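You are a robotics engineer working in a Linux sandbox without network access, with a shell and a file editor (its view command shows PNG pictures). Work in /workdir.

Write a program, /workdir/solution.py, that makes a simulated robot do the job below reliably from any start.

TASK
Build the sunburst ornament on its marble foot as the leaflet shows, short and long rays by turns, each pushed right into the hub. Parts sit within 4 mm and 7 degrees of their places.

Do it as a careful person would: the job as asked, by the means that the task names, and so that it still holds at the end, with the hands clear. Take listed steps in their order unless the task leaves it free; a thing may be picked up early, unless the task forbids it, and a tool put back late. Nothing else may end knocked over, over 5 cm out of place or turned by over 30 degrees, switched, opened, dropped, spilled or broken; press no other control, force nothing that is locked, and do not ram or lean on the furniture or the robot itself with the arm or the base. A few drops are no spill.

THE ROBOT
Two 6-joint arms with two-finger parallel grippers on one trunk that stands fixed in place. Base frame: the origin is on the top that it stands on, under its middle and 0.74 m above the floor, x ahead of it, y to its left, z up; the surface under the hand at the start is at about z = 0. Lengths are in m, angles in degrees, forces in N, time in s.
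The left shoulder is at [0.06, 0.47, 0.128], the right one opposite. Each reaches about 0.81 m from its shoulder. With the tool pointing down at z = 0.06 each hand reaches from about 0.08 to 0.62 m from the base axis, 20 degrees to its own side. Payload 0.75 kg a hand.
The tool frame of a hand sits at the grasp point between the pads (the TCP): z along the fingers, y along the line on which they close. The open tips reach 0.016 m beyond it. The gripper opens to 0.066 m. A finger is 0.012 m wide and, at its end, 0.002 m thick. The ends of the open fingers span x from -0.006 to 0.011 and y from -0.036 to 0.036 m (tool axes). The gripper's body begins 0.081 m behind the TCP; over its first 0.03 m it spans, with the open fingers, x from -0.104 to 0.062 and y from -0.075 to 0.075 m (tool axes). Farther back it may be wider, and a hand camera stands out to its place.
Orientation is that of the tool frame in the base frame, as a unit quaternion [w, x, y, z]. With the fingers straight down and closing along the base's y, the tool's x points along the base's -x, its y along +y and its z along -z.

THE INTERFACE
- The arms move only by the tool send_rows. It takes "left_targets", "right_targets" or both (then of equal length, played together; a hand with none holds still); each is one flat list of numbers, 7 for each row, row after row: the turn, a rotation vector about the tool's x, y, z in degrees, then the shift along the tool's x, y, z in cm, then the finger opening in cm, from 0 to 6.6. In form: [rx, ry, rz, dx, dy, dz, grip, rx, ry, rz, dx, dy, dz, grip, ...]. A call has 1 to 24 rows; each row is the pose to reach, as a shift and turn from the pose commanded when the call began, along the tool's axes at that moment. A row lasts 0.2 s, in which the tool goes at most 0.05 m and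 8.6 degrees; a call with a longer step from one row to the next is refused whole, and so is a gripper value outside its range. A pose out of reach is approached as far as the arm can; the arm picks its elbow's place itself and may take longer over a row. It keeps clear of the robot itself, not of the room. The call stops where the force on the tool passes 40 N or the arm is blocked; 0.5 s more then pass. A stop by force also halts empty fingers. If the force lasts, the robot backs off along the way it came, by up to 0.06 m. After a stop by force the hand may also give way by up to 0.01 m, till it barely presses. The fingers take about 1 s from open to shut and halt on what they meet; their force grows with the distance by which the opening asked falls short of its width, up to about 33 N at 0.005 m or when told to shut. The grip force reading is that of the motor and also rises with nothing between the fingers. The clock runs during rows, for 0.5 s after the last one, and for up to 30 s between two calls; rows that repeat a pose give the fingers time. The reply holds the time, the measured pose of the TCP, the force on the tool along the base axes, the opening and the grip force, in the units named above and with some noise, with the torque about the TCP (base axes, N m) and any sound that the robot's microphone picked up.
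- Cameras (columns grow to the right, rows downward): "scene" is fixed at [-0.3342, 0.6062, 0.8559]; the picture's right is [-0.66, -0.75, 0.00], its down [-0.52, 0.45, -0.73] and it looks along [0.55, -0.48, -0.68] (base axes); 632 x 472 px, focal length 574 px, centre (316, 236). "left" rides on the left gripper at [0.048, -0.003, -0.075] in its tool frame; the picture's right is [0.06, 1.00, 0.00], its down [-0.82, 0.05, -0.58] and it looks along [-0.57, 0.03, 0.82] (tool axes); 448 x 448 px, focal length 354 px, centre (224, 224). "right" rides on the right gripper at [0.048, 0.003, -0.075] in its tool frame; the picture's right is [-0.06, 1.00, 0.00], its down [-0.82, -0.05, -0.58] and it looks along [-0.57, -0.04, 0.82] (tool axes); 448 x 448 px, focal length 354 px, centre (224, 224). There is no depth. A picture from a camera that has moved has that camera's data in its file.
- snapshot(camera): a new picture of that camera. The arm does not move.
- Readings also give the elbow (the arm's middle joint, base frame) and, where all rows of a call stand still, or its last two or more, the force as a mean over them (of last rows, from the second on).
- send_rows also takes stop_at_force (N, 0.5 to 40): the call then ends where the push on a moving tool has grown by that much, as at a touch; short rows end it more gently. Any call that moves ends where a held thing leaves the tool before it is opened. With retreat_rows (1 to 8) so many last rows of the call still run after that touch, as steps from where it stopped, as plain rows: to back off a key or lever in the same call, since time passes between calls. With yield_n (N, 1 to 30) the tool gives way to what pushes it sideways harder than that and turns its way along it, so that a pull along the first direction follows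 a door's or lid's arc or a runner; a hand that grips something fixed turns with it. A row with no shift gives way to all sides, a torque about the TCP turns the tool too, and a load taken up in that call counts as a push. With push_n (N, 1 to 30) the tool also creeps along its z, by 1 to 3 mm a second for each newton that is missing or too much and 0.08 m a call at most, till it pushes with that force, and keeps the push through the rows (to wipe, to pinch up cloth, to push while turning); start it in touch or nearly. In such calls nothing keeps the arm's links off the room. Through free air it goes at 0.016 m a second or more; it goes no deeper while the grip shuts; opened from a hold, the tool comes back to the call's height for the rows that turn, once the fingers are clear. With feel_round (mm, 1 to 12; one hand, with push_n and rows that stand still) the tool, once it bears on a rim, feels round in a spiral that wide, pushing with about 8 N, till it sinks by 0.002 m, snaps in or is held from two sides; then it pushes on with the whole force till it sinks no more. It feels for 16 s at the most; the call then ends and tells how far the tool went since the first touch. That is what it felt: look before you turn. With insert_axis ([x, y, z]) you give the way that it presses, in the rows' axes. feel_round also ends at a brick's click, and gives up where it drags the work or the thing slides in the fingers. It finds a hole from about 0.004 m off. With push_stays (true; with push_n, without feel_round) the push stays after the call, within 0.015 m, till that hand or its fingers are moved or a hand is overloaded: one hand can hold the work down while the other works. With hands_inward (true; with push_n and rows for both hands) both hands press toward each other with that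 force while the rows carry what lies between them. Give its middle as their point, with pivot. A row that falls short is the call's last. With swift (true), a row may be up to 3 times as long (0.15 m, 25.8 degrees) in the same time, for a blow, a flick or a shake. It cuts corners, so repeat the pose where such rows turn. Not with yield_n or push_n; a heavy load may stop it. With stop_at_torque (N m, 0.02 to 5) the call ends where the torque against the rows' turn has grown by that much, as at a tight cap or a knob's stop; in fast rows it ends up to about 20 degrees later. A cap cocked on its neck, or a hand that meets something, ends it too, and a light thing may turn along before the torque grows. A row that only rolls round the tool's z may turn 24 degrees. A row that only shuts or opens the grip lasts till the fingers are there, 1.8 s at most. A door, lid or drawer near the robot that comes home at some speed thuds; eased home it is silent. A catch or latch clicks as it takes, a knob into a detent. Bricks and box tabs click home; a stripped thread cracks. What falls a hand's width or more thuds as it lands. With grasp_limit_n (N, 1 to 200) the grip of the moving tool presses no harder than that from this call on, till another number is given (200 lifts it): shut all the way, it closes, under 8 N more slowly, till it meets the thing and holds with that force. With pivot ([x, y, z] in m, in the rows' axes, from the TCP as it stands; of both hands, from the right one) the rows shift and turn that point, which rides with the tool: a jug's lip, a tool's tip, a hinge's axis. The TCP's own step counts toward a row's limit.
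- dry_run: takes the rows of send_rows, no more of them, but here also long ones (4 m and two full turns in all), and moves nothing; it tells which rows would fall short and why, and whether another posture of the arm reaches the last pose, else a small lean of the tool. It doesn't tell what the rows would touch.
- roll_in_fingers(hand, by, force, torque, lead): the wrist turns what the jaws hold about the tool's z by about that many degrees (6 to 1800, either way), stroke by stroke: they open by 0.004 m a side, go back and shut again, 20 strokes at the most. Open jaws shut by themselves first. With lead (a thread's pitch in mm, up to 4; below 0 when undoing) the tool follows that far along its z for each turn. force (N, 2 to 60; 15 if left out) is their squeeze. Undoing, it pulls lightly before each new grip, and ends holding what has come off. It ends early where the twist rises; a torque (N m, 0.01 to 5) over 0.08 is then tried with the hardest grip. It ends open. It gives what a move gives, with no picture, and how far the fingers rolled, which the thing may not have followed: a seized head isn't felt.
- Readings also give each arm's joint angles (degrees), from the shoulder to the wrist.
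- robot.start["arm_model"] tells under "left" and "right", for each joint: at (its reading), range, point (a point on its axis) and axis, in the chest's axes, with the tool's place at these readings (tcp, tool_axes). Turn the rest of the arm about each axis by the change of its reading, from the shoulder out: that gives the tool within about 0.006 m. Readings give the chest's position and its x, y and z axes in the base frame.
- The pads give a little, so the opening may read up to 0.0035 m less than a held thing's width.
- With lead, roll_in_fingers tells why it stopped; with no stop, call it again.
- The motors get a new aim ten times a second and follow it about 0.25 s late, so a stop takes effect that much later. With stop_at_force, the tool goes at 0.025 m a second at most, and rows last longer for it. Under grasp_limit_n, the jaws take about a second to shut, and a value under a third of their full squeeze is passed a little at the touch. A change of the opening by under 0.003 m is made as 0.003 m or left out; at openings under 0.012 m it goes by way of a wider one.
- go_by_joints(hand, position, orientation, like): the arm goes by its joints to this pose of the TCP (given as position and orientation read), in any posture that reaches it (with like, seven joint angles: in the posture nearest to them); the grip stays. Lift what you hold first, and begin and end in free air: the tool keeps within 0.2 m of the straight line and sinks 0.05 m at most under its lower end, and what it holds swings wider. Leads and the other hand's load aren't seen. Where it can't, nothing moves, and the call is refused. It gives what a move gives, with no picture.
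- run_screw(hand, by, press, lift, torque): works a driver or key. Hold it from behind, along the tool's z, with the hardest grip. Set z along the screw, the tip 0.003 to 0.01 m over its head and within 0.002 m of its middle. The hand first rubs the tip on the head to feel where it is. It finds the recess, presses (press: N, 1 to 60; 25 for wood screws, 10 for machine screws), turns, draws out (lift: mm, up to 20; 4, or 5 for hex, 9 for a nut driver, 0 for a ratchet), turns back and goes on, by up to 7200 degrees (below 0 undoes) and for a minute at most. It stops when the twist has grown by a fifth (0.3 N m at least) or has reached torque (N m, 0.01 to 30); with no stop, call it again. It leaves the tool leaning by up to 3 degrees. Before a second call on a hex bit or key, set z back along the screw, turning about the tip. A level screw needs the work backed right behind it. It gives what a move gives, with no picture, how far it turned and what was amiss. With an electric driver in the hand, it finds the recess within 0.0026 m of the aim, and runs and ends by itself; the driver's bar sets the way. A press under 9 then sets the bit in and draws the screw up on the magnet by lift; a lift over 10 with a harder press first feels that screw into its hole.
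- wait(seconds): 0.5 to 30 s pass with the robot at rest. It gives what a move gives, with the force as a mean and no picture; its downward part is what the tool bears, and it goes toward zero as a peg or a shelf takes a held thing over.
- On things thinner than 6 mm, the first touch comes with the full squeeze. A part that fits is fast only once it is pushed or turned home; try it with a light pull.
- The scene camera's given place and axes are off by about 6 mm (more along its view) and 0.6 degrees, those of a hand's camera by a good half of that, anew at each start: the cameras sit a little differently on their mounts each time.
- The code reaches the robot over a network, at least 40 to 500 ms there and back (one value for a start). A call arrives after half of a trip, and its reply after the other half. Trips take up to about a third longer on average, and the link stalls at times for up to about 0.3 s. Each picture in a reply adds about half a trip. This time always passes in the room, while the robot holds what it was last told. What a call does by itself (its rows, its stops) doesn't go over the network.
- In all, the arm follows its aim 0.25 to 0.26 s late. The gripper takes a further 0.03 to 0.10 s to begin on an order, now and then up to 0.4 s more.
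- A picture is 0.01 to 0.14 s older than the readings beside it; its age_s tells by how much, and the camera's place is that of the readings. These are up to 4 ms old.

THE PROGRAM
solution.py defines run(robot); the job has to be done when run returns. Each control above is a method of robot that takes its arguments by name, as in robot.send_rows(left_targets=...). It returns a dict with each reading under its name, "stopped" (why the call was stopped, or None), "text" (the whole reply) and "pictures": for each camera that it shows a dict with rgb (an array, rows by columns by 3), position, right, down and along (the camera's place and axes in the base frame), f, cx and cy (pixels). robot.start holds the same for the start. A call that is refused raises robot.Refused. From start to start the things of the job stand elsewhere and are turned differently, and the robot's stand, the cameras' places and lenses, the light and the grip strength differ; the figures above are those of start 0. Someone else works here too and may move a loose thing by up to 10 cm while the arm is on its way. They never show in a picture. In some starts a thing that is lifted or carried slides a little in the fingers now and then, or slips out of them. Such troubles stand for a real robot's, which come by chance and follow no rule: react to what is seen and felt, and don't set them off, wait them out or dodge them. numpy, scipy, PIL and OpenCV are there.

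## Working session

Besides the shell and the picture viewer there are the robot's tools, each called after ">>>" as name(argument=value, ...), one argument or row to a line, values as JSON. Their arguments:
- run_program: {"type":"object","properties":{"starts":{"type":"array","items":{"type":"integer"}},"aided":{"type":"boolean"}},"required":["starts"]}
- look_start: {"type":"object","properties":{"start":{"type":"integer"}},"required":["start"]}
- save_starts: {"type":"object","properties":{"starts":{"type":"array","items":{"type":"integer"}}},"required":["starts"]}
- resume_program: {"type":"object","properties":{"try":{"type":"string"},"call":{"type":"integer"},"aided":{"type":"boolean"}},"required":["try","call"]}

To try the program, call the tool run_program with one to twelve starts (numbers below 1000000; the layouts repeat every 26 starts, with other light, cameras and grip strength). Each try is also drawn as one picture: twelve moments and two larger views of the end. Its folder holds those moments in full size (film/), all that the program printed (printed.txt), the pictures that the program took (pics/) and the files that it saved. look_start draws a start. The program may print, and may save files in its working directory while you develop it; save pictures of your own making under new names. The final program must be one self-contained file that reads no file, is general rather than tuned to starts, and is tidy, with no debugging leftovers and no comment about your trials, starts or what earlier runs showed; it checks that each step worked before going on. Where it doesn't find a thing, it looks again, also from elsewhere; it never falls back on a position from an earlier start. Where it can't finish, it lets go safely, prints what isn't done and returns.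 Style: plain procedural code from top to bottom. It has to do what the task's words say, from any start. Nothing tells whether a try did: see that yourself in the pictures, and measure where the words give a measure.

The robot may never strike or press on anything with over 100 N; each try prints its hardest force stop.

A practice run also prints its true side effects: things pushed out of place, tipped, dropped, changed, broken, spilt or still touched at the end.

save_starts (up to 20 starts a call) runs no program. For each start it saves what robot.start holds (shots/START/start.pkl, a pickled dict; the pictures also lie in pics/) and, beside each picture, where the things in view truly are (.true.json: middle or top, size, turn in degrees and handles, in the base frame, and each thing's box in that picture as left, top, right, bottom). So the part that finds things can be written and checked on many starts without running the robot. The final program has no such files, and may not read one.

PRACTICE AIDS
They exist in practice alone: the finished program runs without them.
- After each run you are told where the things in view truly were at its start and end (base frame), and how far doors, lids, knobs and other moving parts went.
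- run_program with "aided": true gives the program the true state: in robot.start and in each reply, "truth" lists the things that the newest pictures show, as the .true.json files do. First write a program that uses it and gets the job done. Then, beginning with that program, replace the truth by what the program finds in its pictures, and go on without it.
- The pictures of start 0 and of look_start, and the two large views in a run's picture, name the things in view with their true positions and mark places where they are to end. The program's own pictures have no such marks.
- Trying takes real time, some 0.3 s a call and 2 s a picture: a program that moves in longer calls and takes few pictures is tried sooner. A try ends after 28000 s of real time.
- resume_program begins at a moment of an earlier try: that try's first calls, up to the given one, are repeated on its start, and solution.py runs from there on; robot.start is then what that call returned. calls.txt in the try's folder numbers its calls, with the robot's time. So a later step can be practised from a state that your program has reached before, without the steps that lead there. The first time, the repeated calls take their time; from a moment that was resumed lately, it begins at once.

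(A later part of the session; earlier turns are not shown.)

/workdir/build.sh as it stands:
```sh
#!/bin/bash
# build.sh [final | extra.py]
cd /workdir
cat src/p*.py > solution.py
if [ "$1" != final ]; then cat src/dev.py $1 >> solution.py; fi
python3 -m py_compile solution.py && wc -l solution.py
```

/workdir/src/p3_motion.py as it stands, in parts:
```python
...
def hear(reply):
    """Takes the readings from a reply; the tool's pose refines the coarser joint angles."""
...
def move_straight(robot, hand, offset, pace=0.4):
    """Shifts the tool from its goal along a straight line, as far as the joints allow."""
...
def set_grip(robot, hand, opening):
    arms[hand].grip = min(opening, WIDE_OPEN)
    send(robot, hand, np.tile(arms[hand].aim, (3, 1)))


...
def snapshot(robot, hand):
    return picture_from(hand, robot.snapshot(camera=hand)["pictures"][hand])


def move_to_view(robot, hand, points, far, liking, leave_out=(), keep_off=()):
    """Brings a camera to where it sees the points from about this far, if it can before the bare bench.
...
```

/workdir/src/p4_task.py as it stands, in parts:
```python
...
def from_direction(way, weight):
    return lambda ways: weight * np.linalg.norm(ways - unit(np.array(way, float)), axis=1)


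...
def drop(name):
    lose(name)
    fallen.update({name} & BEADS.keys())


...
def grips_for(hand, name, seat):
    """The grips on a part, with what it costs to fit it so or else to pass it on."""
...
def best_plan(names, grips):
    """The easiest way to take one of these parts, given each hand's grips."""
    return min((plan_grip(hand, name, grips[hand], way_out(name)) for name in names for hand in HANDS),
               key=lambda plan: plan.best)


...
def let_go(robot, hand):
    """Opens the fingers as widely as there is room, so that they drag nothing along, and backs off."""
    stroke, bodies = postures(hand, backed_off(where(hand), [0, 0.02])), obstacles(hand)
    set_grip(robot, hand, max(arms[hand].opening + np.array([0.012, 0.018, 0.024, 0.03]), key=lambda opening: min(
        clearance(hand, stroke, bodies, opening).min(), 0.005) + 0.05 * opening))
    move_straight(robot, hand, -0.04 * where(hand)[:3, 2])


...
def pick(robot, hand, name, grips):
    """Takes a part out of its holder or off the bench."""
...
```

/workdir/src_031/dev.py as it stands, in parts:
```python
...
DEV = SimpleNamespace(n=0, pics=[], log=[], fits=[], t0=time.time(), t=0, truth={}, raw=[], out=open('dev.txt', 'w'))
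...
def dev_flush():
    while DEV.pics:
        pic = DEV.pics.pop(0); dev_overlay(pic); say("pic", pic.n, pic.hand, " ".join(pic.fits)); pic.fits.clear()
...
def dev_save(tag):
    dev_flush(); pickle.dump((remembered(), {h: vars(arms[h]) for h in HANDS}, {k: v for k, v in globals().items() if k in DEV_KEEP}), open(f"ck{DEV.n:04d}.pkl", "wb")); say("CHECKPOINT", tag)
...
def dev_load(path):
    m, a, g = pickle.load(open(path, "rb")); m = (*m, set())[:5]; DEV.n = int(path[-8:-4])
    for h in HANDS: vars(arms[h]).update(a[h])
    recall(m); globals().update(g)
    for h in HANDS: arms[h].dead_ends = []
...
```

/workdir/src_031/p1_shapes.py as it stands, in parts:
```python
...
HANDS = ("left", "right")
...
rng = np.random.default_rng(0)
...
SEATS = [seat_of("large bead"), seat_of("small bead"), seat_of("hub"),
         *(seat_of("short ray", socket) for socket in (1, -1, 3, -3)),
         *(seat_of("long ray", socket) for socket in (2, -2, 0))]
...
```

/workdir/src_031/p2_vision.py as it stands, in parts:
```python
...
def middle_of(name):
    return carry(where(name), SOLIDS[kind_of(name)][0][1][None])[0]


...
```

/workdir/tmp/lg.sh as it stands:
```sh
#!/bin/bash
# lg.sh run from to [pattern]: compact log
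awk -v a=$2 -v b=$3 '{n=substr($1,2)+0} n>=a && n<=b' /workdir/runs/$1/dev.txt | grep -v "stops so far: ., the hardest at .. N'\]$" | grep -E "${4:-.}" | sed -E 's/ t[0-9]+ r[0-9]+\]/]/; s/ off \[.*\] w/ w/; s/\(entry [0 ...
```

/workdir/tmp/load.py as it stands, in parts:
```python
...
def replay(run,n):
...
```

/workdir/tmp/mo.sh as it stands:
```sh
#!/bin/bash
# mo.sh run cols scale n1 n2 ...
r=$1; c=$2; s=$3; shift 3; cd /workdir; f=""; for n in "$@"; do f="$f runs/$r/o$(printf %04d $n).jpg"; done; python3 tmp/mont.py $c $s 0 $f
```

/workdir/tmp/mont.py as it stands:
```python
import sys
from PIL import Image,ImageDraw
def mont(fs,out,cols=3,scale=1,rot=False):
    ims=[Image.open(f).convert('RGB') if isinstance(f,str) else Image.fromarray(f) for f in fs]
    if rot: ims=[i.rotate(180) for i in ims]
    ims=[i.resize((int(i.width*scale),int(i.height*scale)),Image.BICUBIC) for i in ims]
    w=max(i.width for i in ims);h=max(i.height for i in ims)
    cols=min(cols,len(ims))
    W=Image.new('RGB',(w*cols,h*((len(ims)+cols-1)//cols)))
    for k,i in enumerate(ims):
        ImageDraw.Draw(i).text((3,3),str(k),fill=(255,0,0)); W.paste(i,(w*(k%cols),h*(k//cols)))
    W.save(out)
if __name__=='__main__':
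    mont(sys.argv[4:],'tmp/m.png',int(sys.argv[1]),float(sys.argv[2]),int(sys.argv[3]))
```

>>> resume_program(
  try="031_start71",
  call=167,
)

```text
start 71: the program ran to its end; ended at 462 s after 71 calls; force stops 0; side effects: none; picture: runs/033_start71/film.png
truly, at the start (base frame, m): large bead middle [0.022, 0.291, 0.016], turned 86.0 degrees; small bead middle [0.167, 0.308, 0.011], turned -123.0 degrees; round hub middle [0.14, 0.153, 0.064], turned -50.0 degrees; short ray middle [-0.016, -0.114, 0.049], turned -95.0 degrees; long ray middle [0.032, -0.142, 0.066], turned -95.0 degrees; short ray middle [-0.02, -0.157, 0.049], turned -95.0 degrees; long ray middle [0.028, -0.183, 0.066], turned -95.0 degrees; short ray middle [-0.023, -0.201, 0.049], turned -95.0 degrees; long ray middle [0.029, -0.228, 0.066], turned -95.0 degrees; short ray middle [-0.027, -0.245, 0.049], turned -95.0 degrees; leaflet middle [0.379, 0.211, 0.133], turned -80.0 degrees; marble foot middle [0.14, 0.0, 0.053], turned -90.0 degrees; hub holder middle [0.14, 0.153, 0.019], turned -50.0 degrees; ray holder middle [0.004, -0.182, 0.014], turned -95.0 degrees
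truly, at the end (base frame, m): large bead middle [0.14, -0.001, 0.048], turned 152.0 degrees; small bead middle [0.14, -0.001, 0.075], turned -49.0 degrees; round hub middle [0.14, -0.001, 0.126], turned -90.0 degrees; short ray middle [0.14, 0.024, 0.18], turned -144.0 degrees; long ray middle [0.044, -0.149, 0.066], turned -101.0 degrees; short ray middle [-0.005, -0.161, 0.048], turned -101.0 degrees; long ray middle [0.041, -0.19, 0.066], turned -108.0 degrees; short ray middle [-0.013, -0.205, 0.048], turned -102.0 degrees; long ray middle [0.036, -0.23, 0.066], turned -103.0 degrees; short ray middle [0.141, -0.027, 0.179], turned -138.0 degrees; ray holder middle [0.015, -0.185, 0.014], turned -100.0 degrees; marble foot middle [0.14, 0.0, 0.053], turned -90.0 degrees; hub holder middle [0.139, 0.151, 0.019], turned -50.0 degrees; leaflet middle [0.379, 0.211, 0.133], turned -80.0 degrees
```

```bash
cd /workdir && W=170 tmp/lg.sh 033_start71 0 9999 "DRAG|dragged \[|BACK|TROUBLE|grip right 0"; grep -lE "slipped out|left the tool" runs/0[0-3]*/dev.txt | tr '\n' ' '; echo; for r in $(grep -lE "slipped out|left the tool" runs/0[0-3]*/dev.txt | grep -v 031_start71); do echo $r; grep -E "slipped out|REPLY.*left the tool" $r | head -3 | cut -c1-140; done; ls runs | wc -l
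```

```text
[167] DRAG ray holder right [239.06 -21.17 0.07] turn 0 cost 1.3 open 29 at [ 2.13 32.55 48.32]
[175] grip right 0 -> 4.8 mm 23.1 N
[184] dragged [232.68 -23.51 0.08] turn 7.0
[219] DRAG ray holder right [-234.82 15.32 0.02] turn -12 cost 1.4 open 66 at [ 0. 68.1 26.14]
[238] dragged [-224.99 18.74 0.02] turn -12.9
[238] BACK ray holder astray [0.29 0.26] 50s
runs/019_start7/dev.txt runs/024_start4/dev.txt runs/031_start71/dev.txt 
runs/019_start7/dev.txt
[306 t476 r753] REPLY stopped in row 5 (right hand): the held thing left the tool; the commanded pose is now the measured one ['stopped in r
runs/024_start4/dev.txt
[153 t307 r665] REPLY stopped in row 9 (left hand): the held thing left the tool; the commanded pose is now the measured one ['stopped in ro
72
```

```bash
cd /workdir && sed -n 215,402p src/p1_shapes.py
```

```text
    return np.vstack(rows)


# ---------------------------------------------------------------- the kit

FOOT_BOX = np.array([[-70, -45, 2], [70, 45, 31.6]]) * MM
POST_BOX = np.array([[-4, -3, 31.6], [4, 3, 103.6]]) * MM
POST_TOP, FOOT_TOP = 105 * MM, 32 * MM
BLOCKS = {"hub holder": np.array([[-45, -40, 0], [45, 40, 22.1]]) * MM,
          "ray holder": np.array([[-90.2, -50.2, 0], [90.2, 50.2, 28.5]]) * MM}
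BEADS = {"large bead": (19.2 * MM, 15.9 * MM), "small bead": (14 * MM, 10.6 * MM)}  # radius, half height
BORE = 5.4 * MM
HUB_RADIUS, HUB_HALF, HUB_FLAT, HUB_GLASS = 42 * MM, 9 * MM, 40 * MM, 31.4 * MM
HUB_PROFILE = np.array([[0, -9], [40, -9], [42, -7], [42, 7], [40, 9], [0, 9]]) * MM
SOCKET_PITCH, SOCKET_RADIUS, SOCKET_DEPTH = 24 * DEG, 3.35 * MM, 22 * MM
RAY_LENGTH = {"short ray": 80 * MM, "long ray": 115 * MM}
RAY_RADIUS, HEAD_LENGTH = 2.9 * MM, 28.7 * MM
HEAD_PROFILE = np.array([[2.9, -28.7], [6.4, -22], [6.4, -8], [3, 0], [0, 0]]) * MM
LEAFLET_FACE = np.array([[-210, -97, 0], [210, -97, 0], [210, 53, 265], [-210, 53, 265]]) * MM


def kind_of(name):
    return name.rstrip(" 0123456789")


def shaft_profile(kind):
    neck = RAY_LENGTH[kind] - HEAD_LENGTH
    return np.array([[0, 0], [RAY_RADIUS - 0.8 * MM, 0], [RAY_RADIUS, 0.8 * MM], [RAY_RADIUS, neck]])


def outline(kind, eye):
    """The edges that a thing shows to an eye, both in its own axes. A ray's origin is its tip."""
    step = 0.009 * max(np.linalg.norm(eye), 0.1)
    if kind == "foot":
        rows = [box_outline(eye, FOOT_BOX, step), box_outline(eye, POST_BOX, step, 0)]
    elif kind in BLOCKS:
        rows = [box_outline(eye, BLOCKS[kind], step)]
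    elif kind == "leaflet":
        rows = [edge(LEAFLET_FACE[k - 1], LEAFLET_FACE[k], 2 * step, 1.0) for k in range(4)]
    elif kind in BEADS:
        radius, half = BEADS[kind]
        far = np.linalg.norm(eye)
        rim = ring(radius * np.sqrt(1 - (radius / far) ** 2), radius ** 2 / far, step)
        rim = moved(aimed(0 * Z, eye, np.array([0.6, 0.7, 0.4])), rim)
        rows = [rim[np.abs(rim[:, 2]) < half - MM]]
        for side in (-1, 1):
            flat = ring(np.sqrt(radius ** 2 - half ** 2), side * half, step, 0.8)
            rows.append(flat[(flat[:, :3] @ eye > radius ** 2) | (side * eye[2] > half)])
        if abs(eye[2]) > half + 0.15 * far:
            rows.append(ring(BORE, np.sign(eye[2]) * half, 0.6 * step))
    elif kind == "hub":
        upright = turn(0, 90 * DEG)
        rim = moved(upright, spun_outline(eye @ upright[:3, :3], HUB_PROFILE, step, 0.15))
        rows = [rim[rim[:, 2] > 3 * MM - HUB_FLAT]]
        if abs(eye[1]) > 0.3 * np.linalg.norm(eye):
            rows.append(moved(upright, ring(HUB_GLASS, -np.sign(eye[1]) * (HUB_HALF + 0.2 * MM), step)))
        for socket in turn(1, np.arange(-3, 4) * SOCKET_PITCH):
            if unit(eye - HUB_RADIUS * socket[:3, 2]) @ socket[:3, 2] > 0.55:
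                rows.append(moved(socket, ring(SOCKET_RADIUS, HUB_RADIUS - MM, 0.7 * step)))
    else:
        rows = [spun_outline(eye, HEAD_PROFILE + [0, RAY_LENGTH[kind]], step),
                spun_outline(eye, shaft_profile(kind), step, 0)]
    rows = np.vstack(rows)
    return rows[rows[:, 6] > 0]


def width_of(kind):
    return 2 * (BEADS[kind][0] if kind in BEADS else HUB_HALF if kind == "hub" else HEAD_PROFILE[1, 0])


def mouth_of(kind):
    """The point of a part that meets the post or the socket first."""
    return -Z * (BEADS[kind][1] if kind in BEADS else HUB_FLAT if kind == "hub" else 0)


def seat_of(kind, socket=0):
    """Where a part belongs: the thing that bears it, its pose there, and how far it slides in."""
    large, small = (2 * BEADS[bead][1] for bead in BEADS)
    if kind in RAY_LENGTH:
        bearer, depth = "hub", SOCKET_DEPTH
        pose = turn(1, socket * SOCKET_PITCH) @ shift((HUB_RADIUS - SOCKET_DEPTH) * Z)
    else:
        bottom = FOOT_TOP + {"large bead": 0, "small bead": large, "hub": large + small}[kind]
        bearer, depth, pose = "foot", POST_TOP - bottom, shift(bottom * Z - mouth_of(kind))
    return SimpleNamespace(kind=kind, socket=socket, bearer=bearer, pose=pose, depth=depth, play=1)


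def slot_of(kind, pose):
    """Where a part stands on its holder, in the same form."""
    bearer, depth = ("hub holder", 16 * MM) if kind == "hub" else ("ray holder", 20 * MM)
    return SimpleNamespace(kind=kind, socket=0, bearer=bearer, pose=pose, depth=depth, play=1)


# The leaflet's steps, in order. Sockets count from the hub's top.
SEATS = [seat_of("large bead"), seat_of("small bead"), seat_of("hub"),
         *(seat_of("short ray", socket) for socket in (1, -1, 3, -3)),
         *(seat_of("long ray", socket) for socket in (2, -2, 0))]
SLOTS = {"hub": slot_of("hub", shift(62.5 * MM * Z)),
         **{f"{kind} {k}": slot_of(kind, shift(np.array([x, y, 8.8]) * MM))
            for kind, xs, y in (("short ray", (-66, -22, 22, 66), -26), ("long ray", (-44, 0, 44), 26))
            for k, x in enumerate(xs)}}


def bead_profile(radius, half):
    return [(np.sqrt(radius ** 2 - z ** 2), z) for z in np.linspace(-half, half, 5)]


def hub_points():
    points = carry(turn(0, 90 * DEG), spun(HUB_PROFILE[1:-1], 24))
    return np.maximum(points, [-1, -1, -HUB_FLAT])


SOLIDS = {
    "foot": [solid(corners(*FOOT_BOX)), solid(corners(POST_BOX[0], POST_BOX[1] + 1.4 * MM * Z))],
    "hub holder": [solid(corners(*BLOCKS["hub holder"])), solid(corners([-0.004, -0.003, 0], [0.004, 0.003, 0.038]))],
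    "ray holder": [solid(corners(*BLOCKS["ray holder"]))],
    "leaflet": [solid(np.vstack([LEAFLET_FACE, LEAFLET_FACE[:2] * [1, -1, 1]]))],
    "hub": [solid(hub_points())],
    **{kind: [solid(spun(bead_profile(*BEADS[kind])))] for kind in BEADS},
    **{kind: [solid(spun(HEAD_PROFILE[:-1] + [0, length], 8)), solid(spun(shaft_profile(kind)[1:], 8))]
       for kind, length in RAY_LENGTH.items()},
}
BALLS = {
    "hub": np.vstack([balls_along(0.033 * out, -0.033 * out, HUB_HALF + MM)
                      for out in turn(1, np.arange(8) * np.pi / 8)[:, :3, 0]]),
    **{kind: np.array([[0, 0, 0, BEADS[kind][0]]]) for kind in BEADS},
    **{kind: np.vstack([balls_along(0.004 * Z, (length - HEAD_LENGTH) * Z, 0.004),
                        balls_along((length - 0.022) * Z, (length - 0.007) * Z, 0.007)])
       for kind, length in RAY_LENGTH.items()},
    **{kind: np.vstack([balls_along(*corners(*box)[[a, b]] * [1, 1, 0] + 0.016 * Z, 0.008)
                        for a, b in ((0, 2), (2, 6), (6, 4), (4, 0))]) for kind, box in BLOCKS.items()},
}


# ---------------------------------------------------------------- the robot's shape

WIDE_OPEN = 66 * MM
PAD_X = 3 * MM  # the fingers' middle lies this far along the tool's x
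PAD = np.array([PAD_X, 0, 9 * MM])
FINGER_LEVELS = np.array([[17, 4.8, 1.5], [-48, 29, 21], [-72, 21, 22]]) * MM  # z, half width, thickness
HAND_BOXES = np.array([[[-20, -76, -98], [38, 76, -72]], [[-38, -20, -135], [16, 20, -85]],
                       [[-115, -23, -138], [-60, 23, -94]], [[-62, -15, -133], [-38, 15, -112]]]) * MM
CAMERA_BALL = np.array([[55, 0, -82, 12]]) * MM
HAND_BODIES = [solid(corners(*box)) for box in HAND_BOXES] + [solid(corners([0.04, -0.012, -0.094], [0.067, 0.012, -0.07]))]
LINKS = [(1, (0, 0, 0), (0, 0, 0.3), 0.04), (2, (0, 0, 0), (0.3, 0, 0), 0.04),  # joint, from, to, radius
         (4, (-0.02, 0, 0), (0.085, 0, 0), 0.04)]


def finger_points(opening, side):
    return np.array([[PAD_X + across * half, side * (opening / 2 + out * thick), z]
                     for z, half, thick in FINGER_LEVELS for across in (-1, 1) for out in (0, 1)])


@lru_cache(8)
def hand_balls(opening):
    """Balls that fill the gripper, in tool axes; those of its body are a little too large."""
    rows = [CAMERA_BALL + [0, 0, 0, 2 * MM], balls_along([-0.011, 0, -0.115], [0, 0, -0.2], 0.034)]
    rows += [balls_along([x, -0.066, -0.085], [x, 0.066, -0.085], 0.018) for x in (-0.009, 0.009, 0.027)]
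    rows += [balls_along([-0.098, y, -0.111], [-0.05, y, -0.125], 0.022) for y in (-0.008, 0.008)]
    for z in np.array([15.5, 13, 10, 6, 1, -5, -13, -23, -35, -48, -62]) * MM:
        half, thick = (np.interp(-z, -FINGER_LEVELS[:, 0], FINGER_LEVELS[:, k]) for k in (1, 2))
        radius = max(0.58 * thick, 1.6 * MM)
        for y in np.array([-1, 1]) * (opening + thick) / 2:
            count = int(np.ceil(min(half / radius, 3))) + 1
            rows.append([[PAD_X + x, y, z, radius] for x in np.linspace(-1, 1, count) * (half - 0.8 * radius)])
    return np.vstack(rows)


def rod(start, end, radius):
    length = np.linalg.norm(np.subtract(end, start))
    pose = aimed(np.array(start), np.subtract(end, start), np.array([0.3, 0.9, 0.1]))
    sides = [[np.cos(a), np.sin(a), 0, -0.95 * radius] for a in np.arange(8) * np.pi / 4]
    planes = np.array(sides + [[0, 0, -1, 0], [0, 0, 1, -length]])
    return placed(pose, (planes, length / 2 * Z, np.hypot(length / 2, radius)))


def fixtures():
    """The bench top, the mast between the arms and the arms' bases."""
    bodies = [solid(corners([-1, -1, -0.1], [1, 1, -0.003])), rod([0, 0, 0], [0, 0, 0.1], 0.052),
              rod([-0.01, 0, 0.1], [-0.15, 0, 0.6], 0.03)]
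    for hand in HANDS:
        ground = shift(SHOULDER[hand][:3, 3] * [1, 1, 0])
        plate = np.vstack([spun([(0.11, 0), (0.11, 0.02), (0.062, 0.08)]), corners([-0.2, -0.055, 0], [0, 0.055, 0.06])])
        bodies += [placed(ground, solid(plate)), placed(ground, solid(spun([(0.075, 0), (0.075, 0.16)])))]
    return bodies


FIXTURES = fixtures()
```

```bash
cd /workdir && grep CHECKPOINT runs/031_start72/dev.txt | cut -c1-60; W=200 tmp/lg.sh 019_start7 300 312 | cut -c1-200; W=200 tmp/lg.sh 024_start4 146 158; cat tmp/load.py
```

```text
[29 t60 r73] CHECKPOINT survey
[63 t117 r149] CHECKPOINT fitted large bead
[94 t166 r218] CHECKPOINT fitted small bead
[137 t254 r363] CHECKPOINT fitted hub
[168 t307 r437] CHECKPOINT fitted short ray 3
[184 t371 r538] CHECKPOINT dragged
[229 t456 r682] CHECKPOINT fitted short ray 0
[265 t521 r779] CHECKPOINT fitted short ray 2
[299 t593 r882] CHECKPOINT fitted short ray 1
[316 t629 r919] CHECKPOINT dragged
[347 t685 r995] CHECKPOINT fitted long ray 1
[386 t773 r1161] CHECKPOINT fitted long ray 0
[418 t838 r1252] CHECKPOINT fitted long ray 2
[301] go close_on right [ 53. -20. 126. -19. 76. 96.] cost 1.3 best 1.3 of 705
[302] pic 302 right lr1:0.45/1 lr2:0.69/2 lr2:0.71/1 lr2:0.73/0
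[303] creep 1 calls; miss [ 0.87 -0.6 -0.71] rot [ 0.25 0.29 -0.16]
[304] pic 304 right lr1:0.49/1 lr2:0.73/1 lr2:0.74/0
[305] grip right 0 -> 11.6 mm 24.0 N
[306] REPLY stopped in row 5 (right hand): the held thing left the tool; the commanded pose is now the measured one ['stopped in row 5 (right hand): the held thing left the tool; the commanded pose is
[307] TROUBLE Failed('the right arm stopped: stopped in row 5 (right hand): the held thing left the tool; the commanded pose is now the measured one') lost set()
[308] grip right 30 -> 30.0 mm 0.0 N
[308] CHECKPOINT recovered
[308] SEARCH long ray 2
[312] grip right 66 -> 66.0 mm 0.0 N
[312] go move_to_view right [ 58. -8. 105. -15. 108. -10.] cost 4.6 best 4.6 of 145
[146] pic 146 left hub:0.59/8 hub:0.60/1 hub:0.60/1
[147] creep 1 calls; miss [-0.38 -1.05 -0.34] rot [0.13 0.15 0.41]
[148] pic 148 left hub:0.54/2 hub:0.54/0 hub:0.55/0
[149] grip left 0 -> 17.6 mm 23.8 N
[151] pic 151 left hub:0.49/2 hub:0.52/1 hub:0.52/2
[151] in hand pad [-0.02 0.05 9.48] lean 45 roll -1 w 17.6
[151] INSERT hub left
[153] REPLY stopped in row 9 (left hand): the held thing left the tool; the commanded pose is now the measured one ['stopped in row 9 (left hand): the held thing left the tool; the commanded pose is n
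[154] TROUBLE Failed('the left arm stopped: stopped in row 9 (left hand): the held thing left the tool; the commanded pose is now the measured one') lost set()
[155] grip left 30 -> 30.1 mm 0.1 N
[156] CHECKPOINT recovered
[156] SEARCH hub
import sys,glob,types,pickle,time,os
sys.path.insert(0,'/workdir/tmp')
src=''.join(open(f).read() for f in sorted(glob.glob('/workdir/src/p*.py')))
if open('/workdir/tmp/sol_all.py').read()!=src:
    open(f'/tmp/s{os.getpid()}','w').write(src); os.system(f'mv /tmp/s{os.getpid()} /workdir/tmp/sol_all.py')
from sol_all import *
import sol_all as M
from mont import mont
RAYS=[n for n in SLOTS if n!='hub']
np.set_printoptions(precision=3,suppress=True,linewidth=170)
def campose(d):
    T=shift(d['position']); u,_,v=np.linalg.svd(np.stack([d['right'],d['down'],d['along']],1)); T[:3,:3]=u@v; return T
def overlay(pic,rgb,names,scale=2,ok={}):
    im=cv2.resize(np.ascontiguousarray(rgb),None,fx=scale,fy=scale,interpolation=cv2.INTER_CUBIC)
    cam=where(pic.hand+' camera')
    for n in names:
        if n not in poses: continue
        T=inverse(cam)@where(n); rows,_=showing(pic,kind_of(n),T,cam,hiding(pic.hand,[n]))
        col=(0,200,255) if ok.get(n) is None else (0,255,0) if ok[n] else (255,0,0)
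        for u,v in pixels(pic,carry(T,rows[:,:3])):
            x,y=int(round((u+0.5)*scale-1)),int(round((v+0.5)*scale-1)); im[y:y+2,x:x+2]=col
    return im
import json
from PIL import Image
def ck(path):
    m,a,g=pickle.load(open(path,'rb'))
    for h in HANDS: vars(arms[h]).update(a[h])
    recall((*m,set())[:5]); vars(M).update(g)
def loadpic(run,n):
    f=[f for f in glob.glob(f'{run}/pics/{n:03d}_*.json') if 'true' not in f][0]; d=json.load(open(f)); h=f.split('_')[-1][:-5]
    d['rgb']=np.array(Image.open(f[:-5]+'.png').convert('RGB')); return h,d
def replay(run,n):
    raw=pickle.load(open(run+'/raw.pkl','rb')); fs=[f for f in sorted(glob.glob(run+'/pics/*.png'),key=lambda f:int(os.path.basename(f).split('_')[0])) if '/000_' not in f and 'scene' not in f]
    fs=fs[len(fs)-len(raw):]
    k=[r[0] for r in raw].index(n); _,h,m,a=raw[k]
    for g in HANDS: vars(arms[g]).update(a[g])
    recall((*m,set())[:5]); d=json.load(open(fs[k][:-4]+'.json')); d=dict(d); d['rgb']=np.array(Image.open(fs[k]).convert('RGB'))
    d.setdefault('cx',224); d.setdefault('cy',224)
    p=picture_from(h,d); p.rgb=d['rgb']; return p
```

```bash
cd /workdir && cat > tmp/x_drop.py <<'E'
def dev_main(robot):
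    dev_load("/workdir/runs/031_start72/ck0184.pkl"); DEV.last = robot.start; hear(robot.start)
    for name, seat, off in (("short ray 0", SEATS[4], [0.004, 0.002, 0]), ("long ray 2", SEATS[7], [-0.003, 0.004, 0.003]), ("short ray 2", SEATS[4], [0.03, -0.06, 0.1])):
        grips = {hand: grips_for(hand, name, seat) for hand in HANDS}
        plan = best_plan([name], grips); hand = plan.hand
        pick(robot, hand, name, plan.grips)
        if off[2] > 0.05: move_straight(robot, hand, off[2] * Z); off[2] = 0
        move_straight(robot, hand, np.array(off))
        set_grip(robot, hand, 0.018); drop(name); let_go(robot, hand)
        middle = middle_of("ray holder")[None]
        for far in (0.22, 0.3):
            move_to_view(robot, hand, middle, far, from_direction(Z + 0.3 * rng.normal(size=3), 3))
            snapshot(robot, hand); dev_flush()
        dev_save("dropped " + name)
E
./build.sh tmp/x_drop.py
```

```text
2426 solution.py
```

>>> resume_program(
  try="031_start72",
  call=184,
)

```text
start 72: the program ran to its end; ended at 511 s after 71 calls; force stops 0; side effects: none; picture: runs/034_start72/film.png
truly, at the start (base frame, m): large bead middle [0.196, 0.128, 0.016], turned 177.0 degrees; small bead middle [0.259, 0.072, 0.011], turned 31.0 degrees; round hub middle [0.186, 0.23, 0.064], turned -94.0 degrees; short ray middle [0.088, -0.118, 0.049], turned -107.0 degrees; long ray middle [0.129, -0.156, 0.066], turned -107.0 degrees; short ray middle [0.075, -0.16, 0.049], turned -107.0 degrees; long ray middle [0.116, -0.196, 0.066], turned -107.0 degrees; short ray middle [0.062, -0.202, 0.049], turned -107.0 degrees; long ray middle [0.107, -0.24, 0.066], turned -107.0 degrees; short ray middle [0.049, -0.244, 0.049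], turned -107.0 degrees; marble foot middle [0.14, 0.0, 0.053], turned -90.0 degrees; leaflet middle [0.452, 0.235, 0.133], turned -74.0 degrees; hub holder middle [0.186, 0.23, 0.019], turned -94.0 degrees; ray holder middle [0.093, -0.189, 0.014], turned -107.0 degrees
truly, at the end (base frame, m): large bead middle [0.14, 0.0, 0.048], turned -152.0 degrees; small bead middle [0.139, -0.001, 0.075], turned 31.0 degrees; round hub middle [0.14, -0.001, 0.126], turned -90.0 degrees; short ray middle [0.2, -0.11, 0.005], turned 68.0 degrees; long ray middle [0.234, -0.189, 0.066], turned -111.0 degrees; short ray middle [0.182, -0.19, 0.049], turned -111.0 degrees; long ray middle [0.227, -0.231, 0.066], turned -95.0 degrees; short ray middle [0.19, -0.324, 0.005], turned 61.0 degrees; long ray middle [0.18, -0.28, 0.031], turned -40.0 degrees; short ray middle [0.14, -0.028, 0.179], turned -110.0 degrees; ray holder middle [0.199, -0.218, 0.014], turned -111.0 degrees; marble foot middle [0.14, 0.0, 0.053], turned -90.0 degrees; hub holder middle [0.199, 0.207, 0.019], turned -93.0 degrees; leaflet middle [0.452, 0.235, 0.133], turned -74.0 degrees
```

```bash
cd /workdir && W=150 tmp/lg.sh 034_start72 0 9999 "CHECK|move_to_view|^\[[0-9]+.*pic [0-9]+ [a-z]+ *$"; ls runs/034_start72/pics/*.png | tail -15 | xargs -n1 basename | tr '\n' ' '; ls runs/034_start72/o*.jpg | xargs -n1 basename | tr '\n' ' '
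```

```text
[207] go move_to_view left [ -67. 42. 53. -31. 51. -150.] cost 9.0 best 9.0 of 72
[208] pic 208 left 
[210] go move_to_view left [ -67. 35. 56. -25. 51. -164.] cost 7.8 best 7.8 of 105
[211] pic 211 left 
[211] CHECKPOINT dropped short ray 0
[227] go move_to_view right [ 37. -5. 120. 28. 81. 33.] cost 8.0 best 8.0 of 60
[228] pic 228 right 
[230] go move_to_view right [ 45. -27. 123. 20. 84. 34.] cost 7.5 best 7.5 of 106
[231] pic 231 right 
[231] CHECKPOINT dropped long ray 2
[251] go move_to_view right [ 70. -22. 129. -15. 55. -148.] cost 8.9 best 8.9 of 30
[252] pic 252 right 
[254] go move_to_view right [ 73. -33. 120. -13. 67. -165.] cost 7.8 best 7.8 of 83
[255] pic 255 right 
[255] CHECKPOINT dropped short ray 2
225_left.png 229_left.png 232_left.png 246_left.png 249_left.png 253_right.png 255_right.png 259_right.png 267_right.png 270_right.png 275_right.png 280_right.png 283_right.png 293_right.png 296_right.png o0189.jpg o0193.jpg o0196.jpg o0208.jpg o0211.jpg o0215.jpg o0217.jpg o0220.jpg o0228.jpg o0231.jpg o0235.jpg o0240.jpg o0243.jpg o0252.jpg o0255.jpg 
```

```bash
cd /workdir && tmp/mo.sh 034_start72 3 0.5 208 211 228 231 252 255
```

```text
(no output)
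```

View /workdir/tmp/m.png

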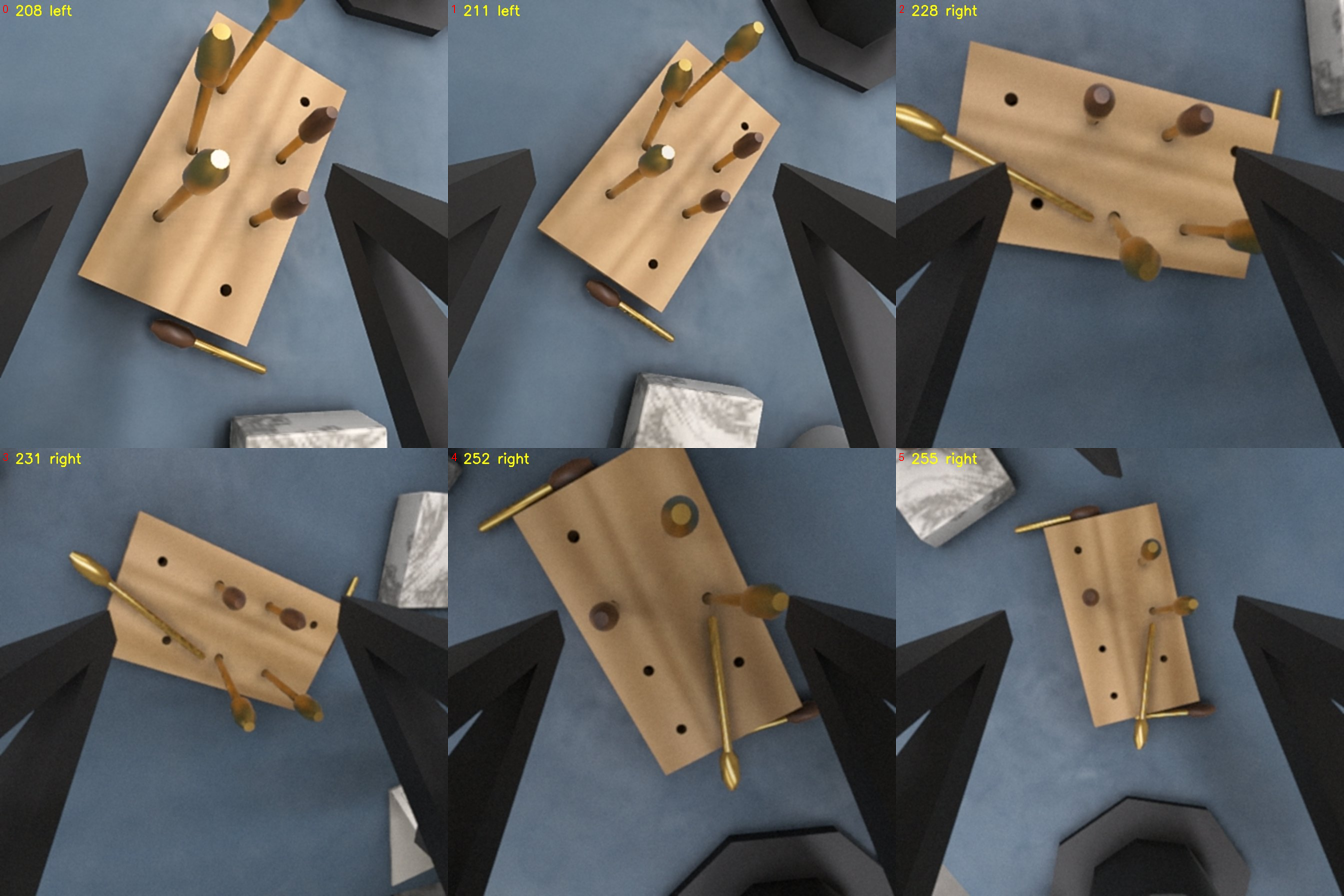

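```bash
cd /workdir/tmp && cat > t37.py <<'E'
from load import *
ims=[]
for n in (231,252,255):
    p=replay('/workdir/runs/034_start72',n)
    logs=np.log(cv2.GaussianBlur(p.rgb.astype(np.float32),(0,0),1)+8)
    w=logs[...,0]-logs[...,2]; y=logs[...,1]-logs[...,2]-0.6*w
    gb=logs[...,1]-logs[...,2]; gb-=np.percentile(gb,12)
    w-=np.percentile(w,12)
    ims.append(np.vstack([cv2.applyColorMap(np.clip(w/2*255,0,255).astype(np.uint8),cv2.COLORMAP_JET),cv2.applyColorMap(np.clip(gb/1.3*255,0,255).astype(np.uint8),cv2.COLORMAP_JET)]))
cv2.imwrite('m.png',np.hstack(ims))
E
python3 t37.py
```

```text
(no output)
```

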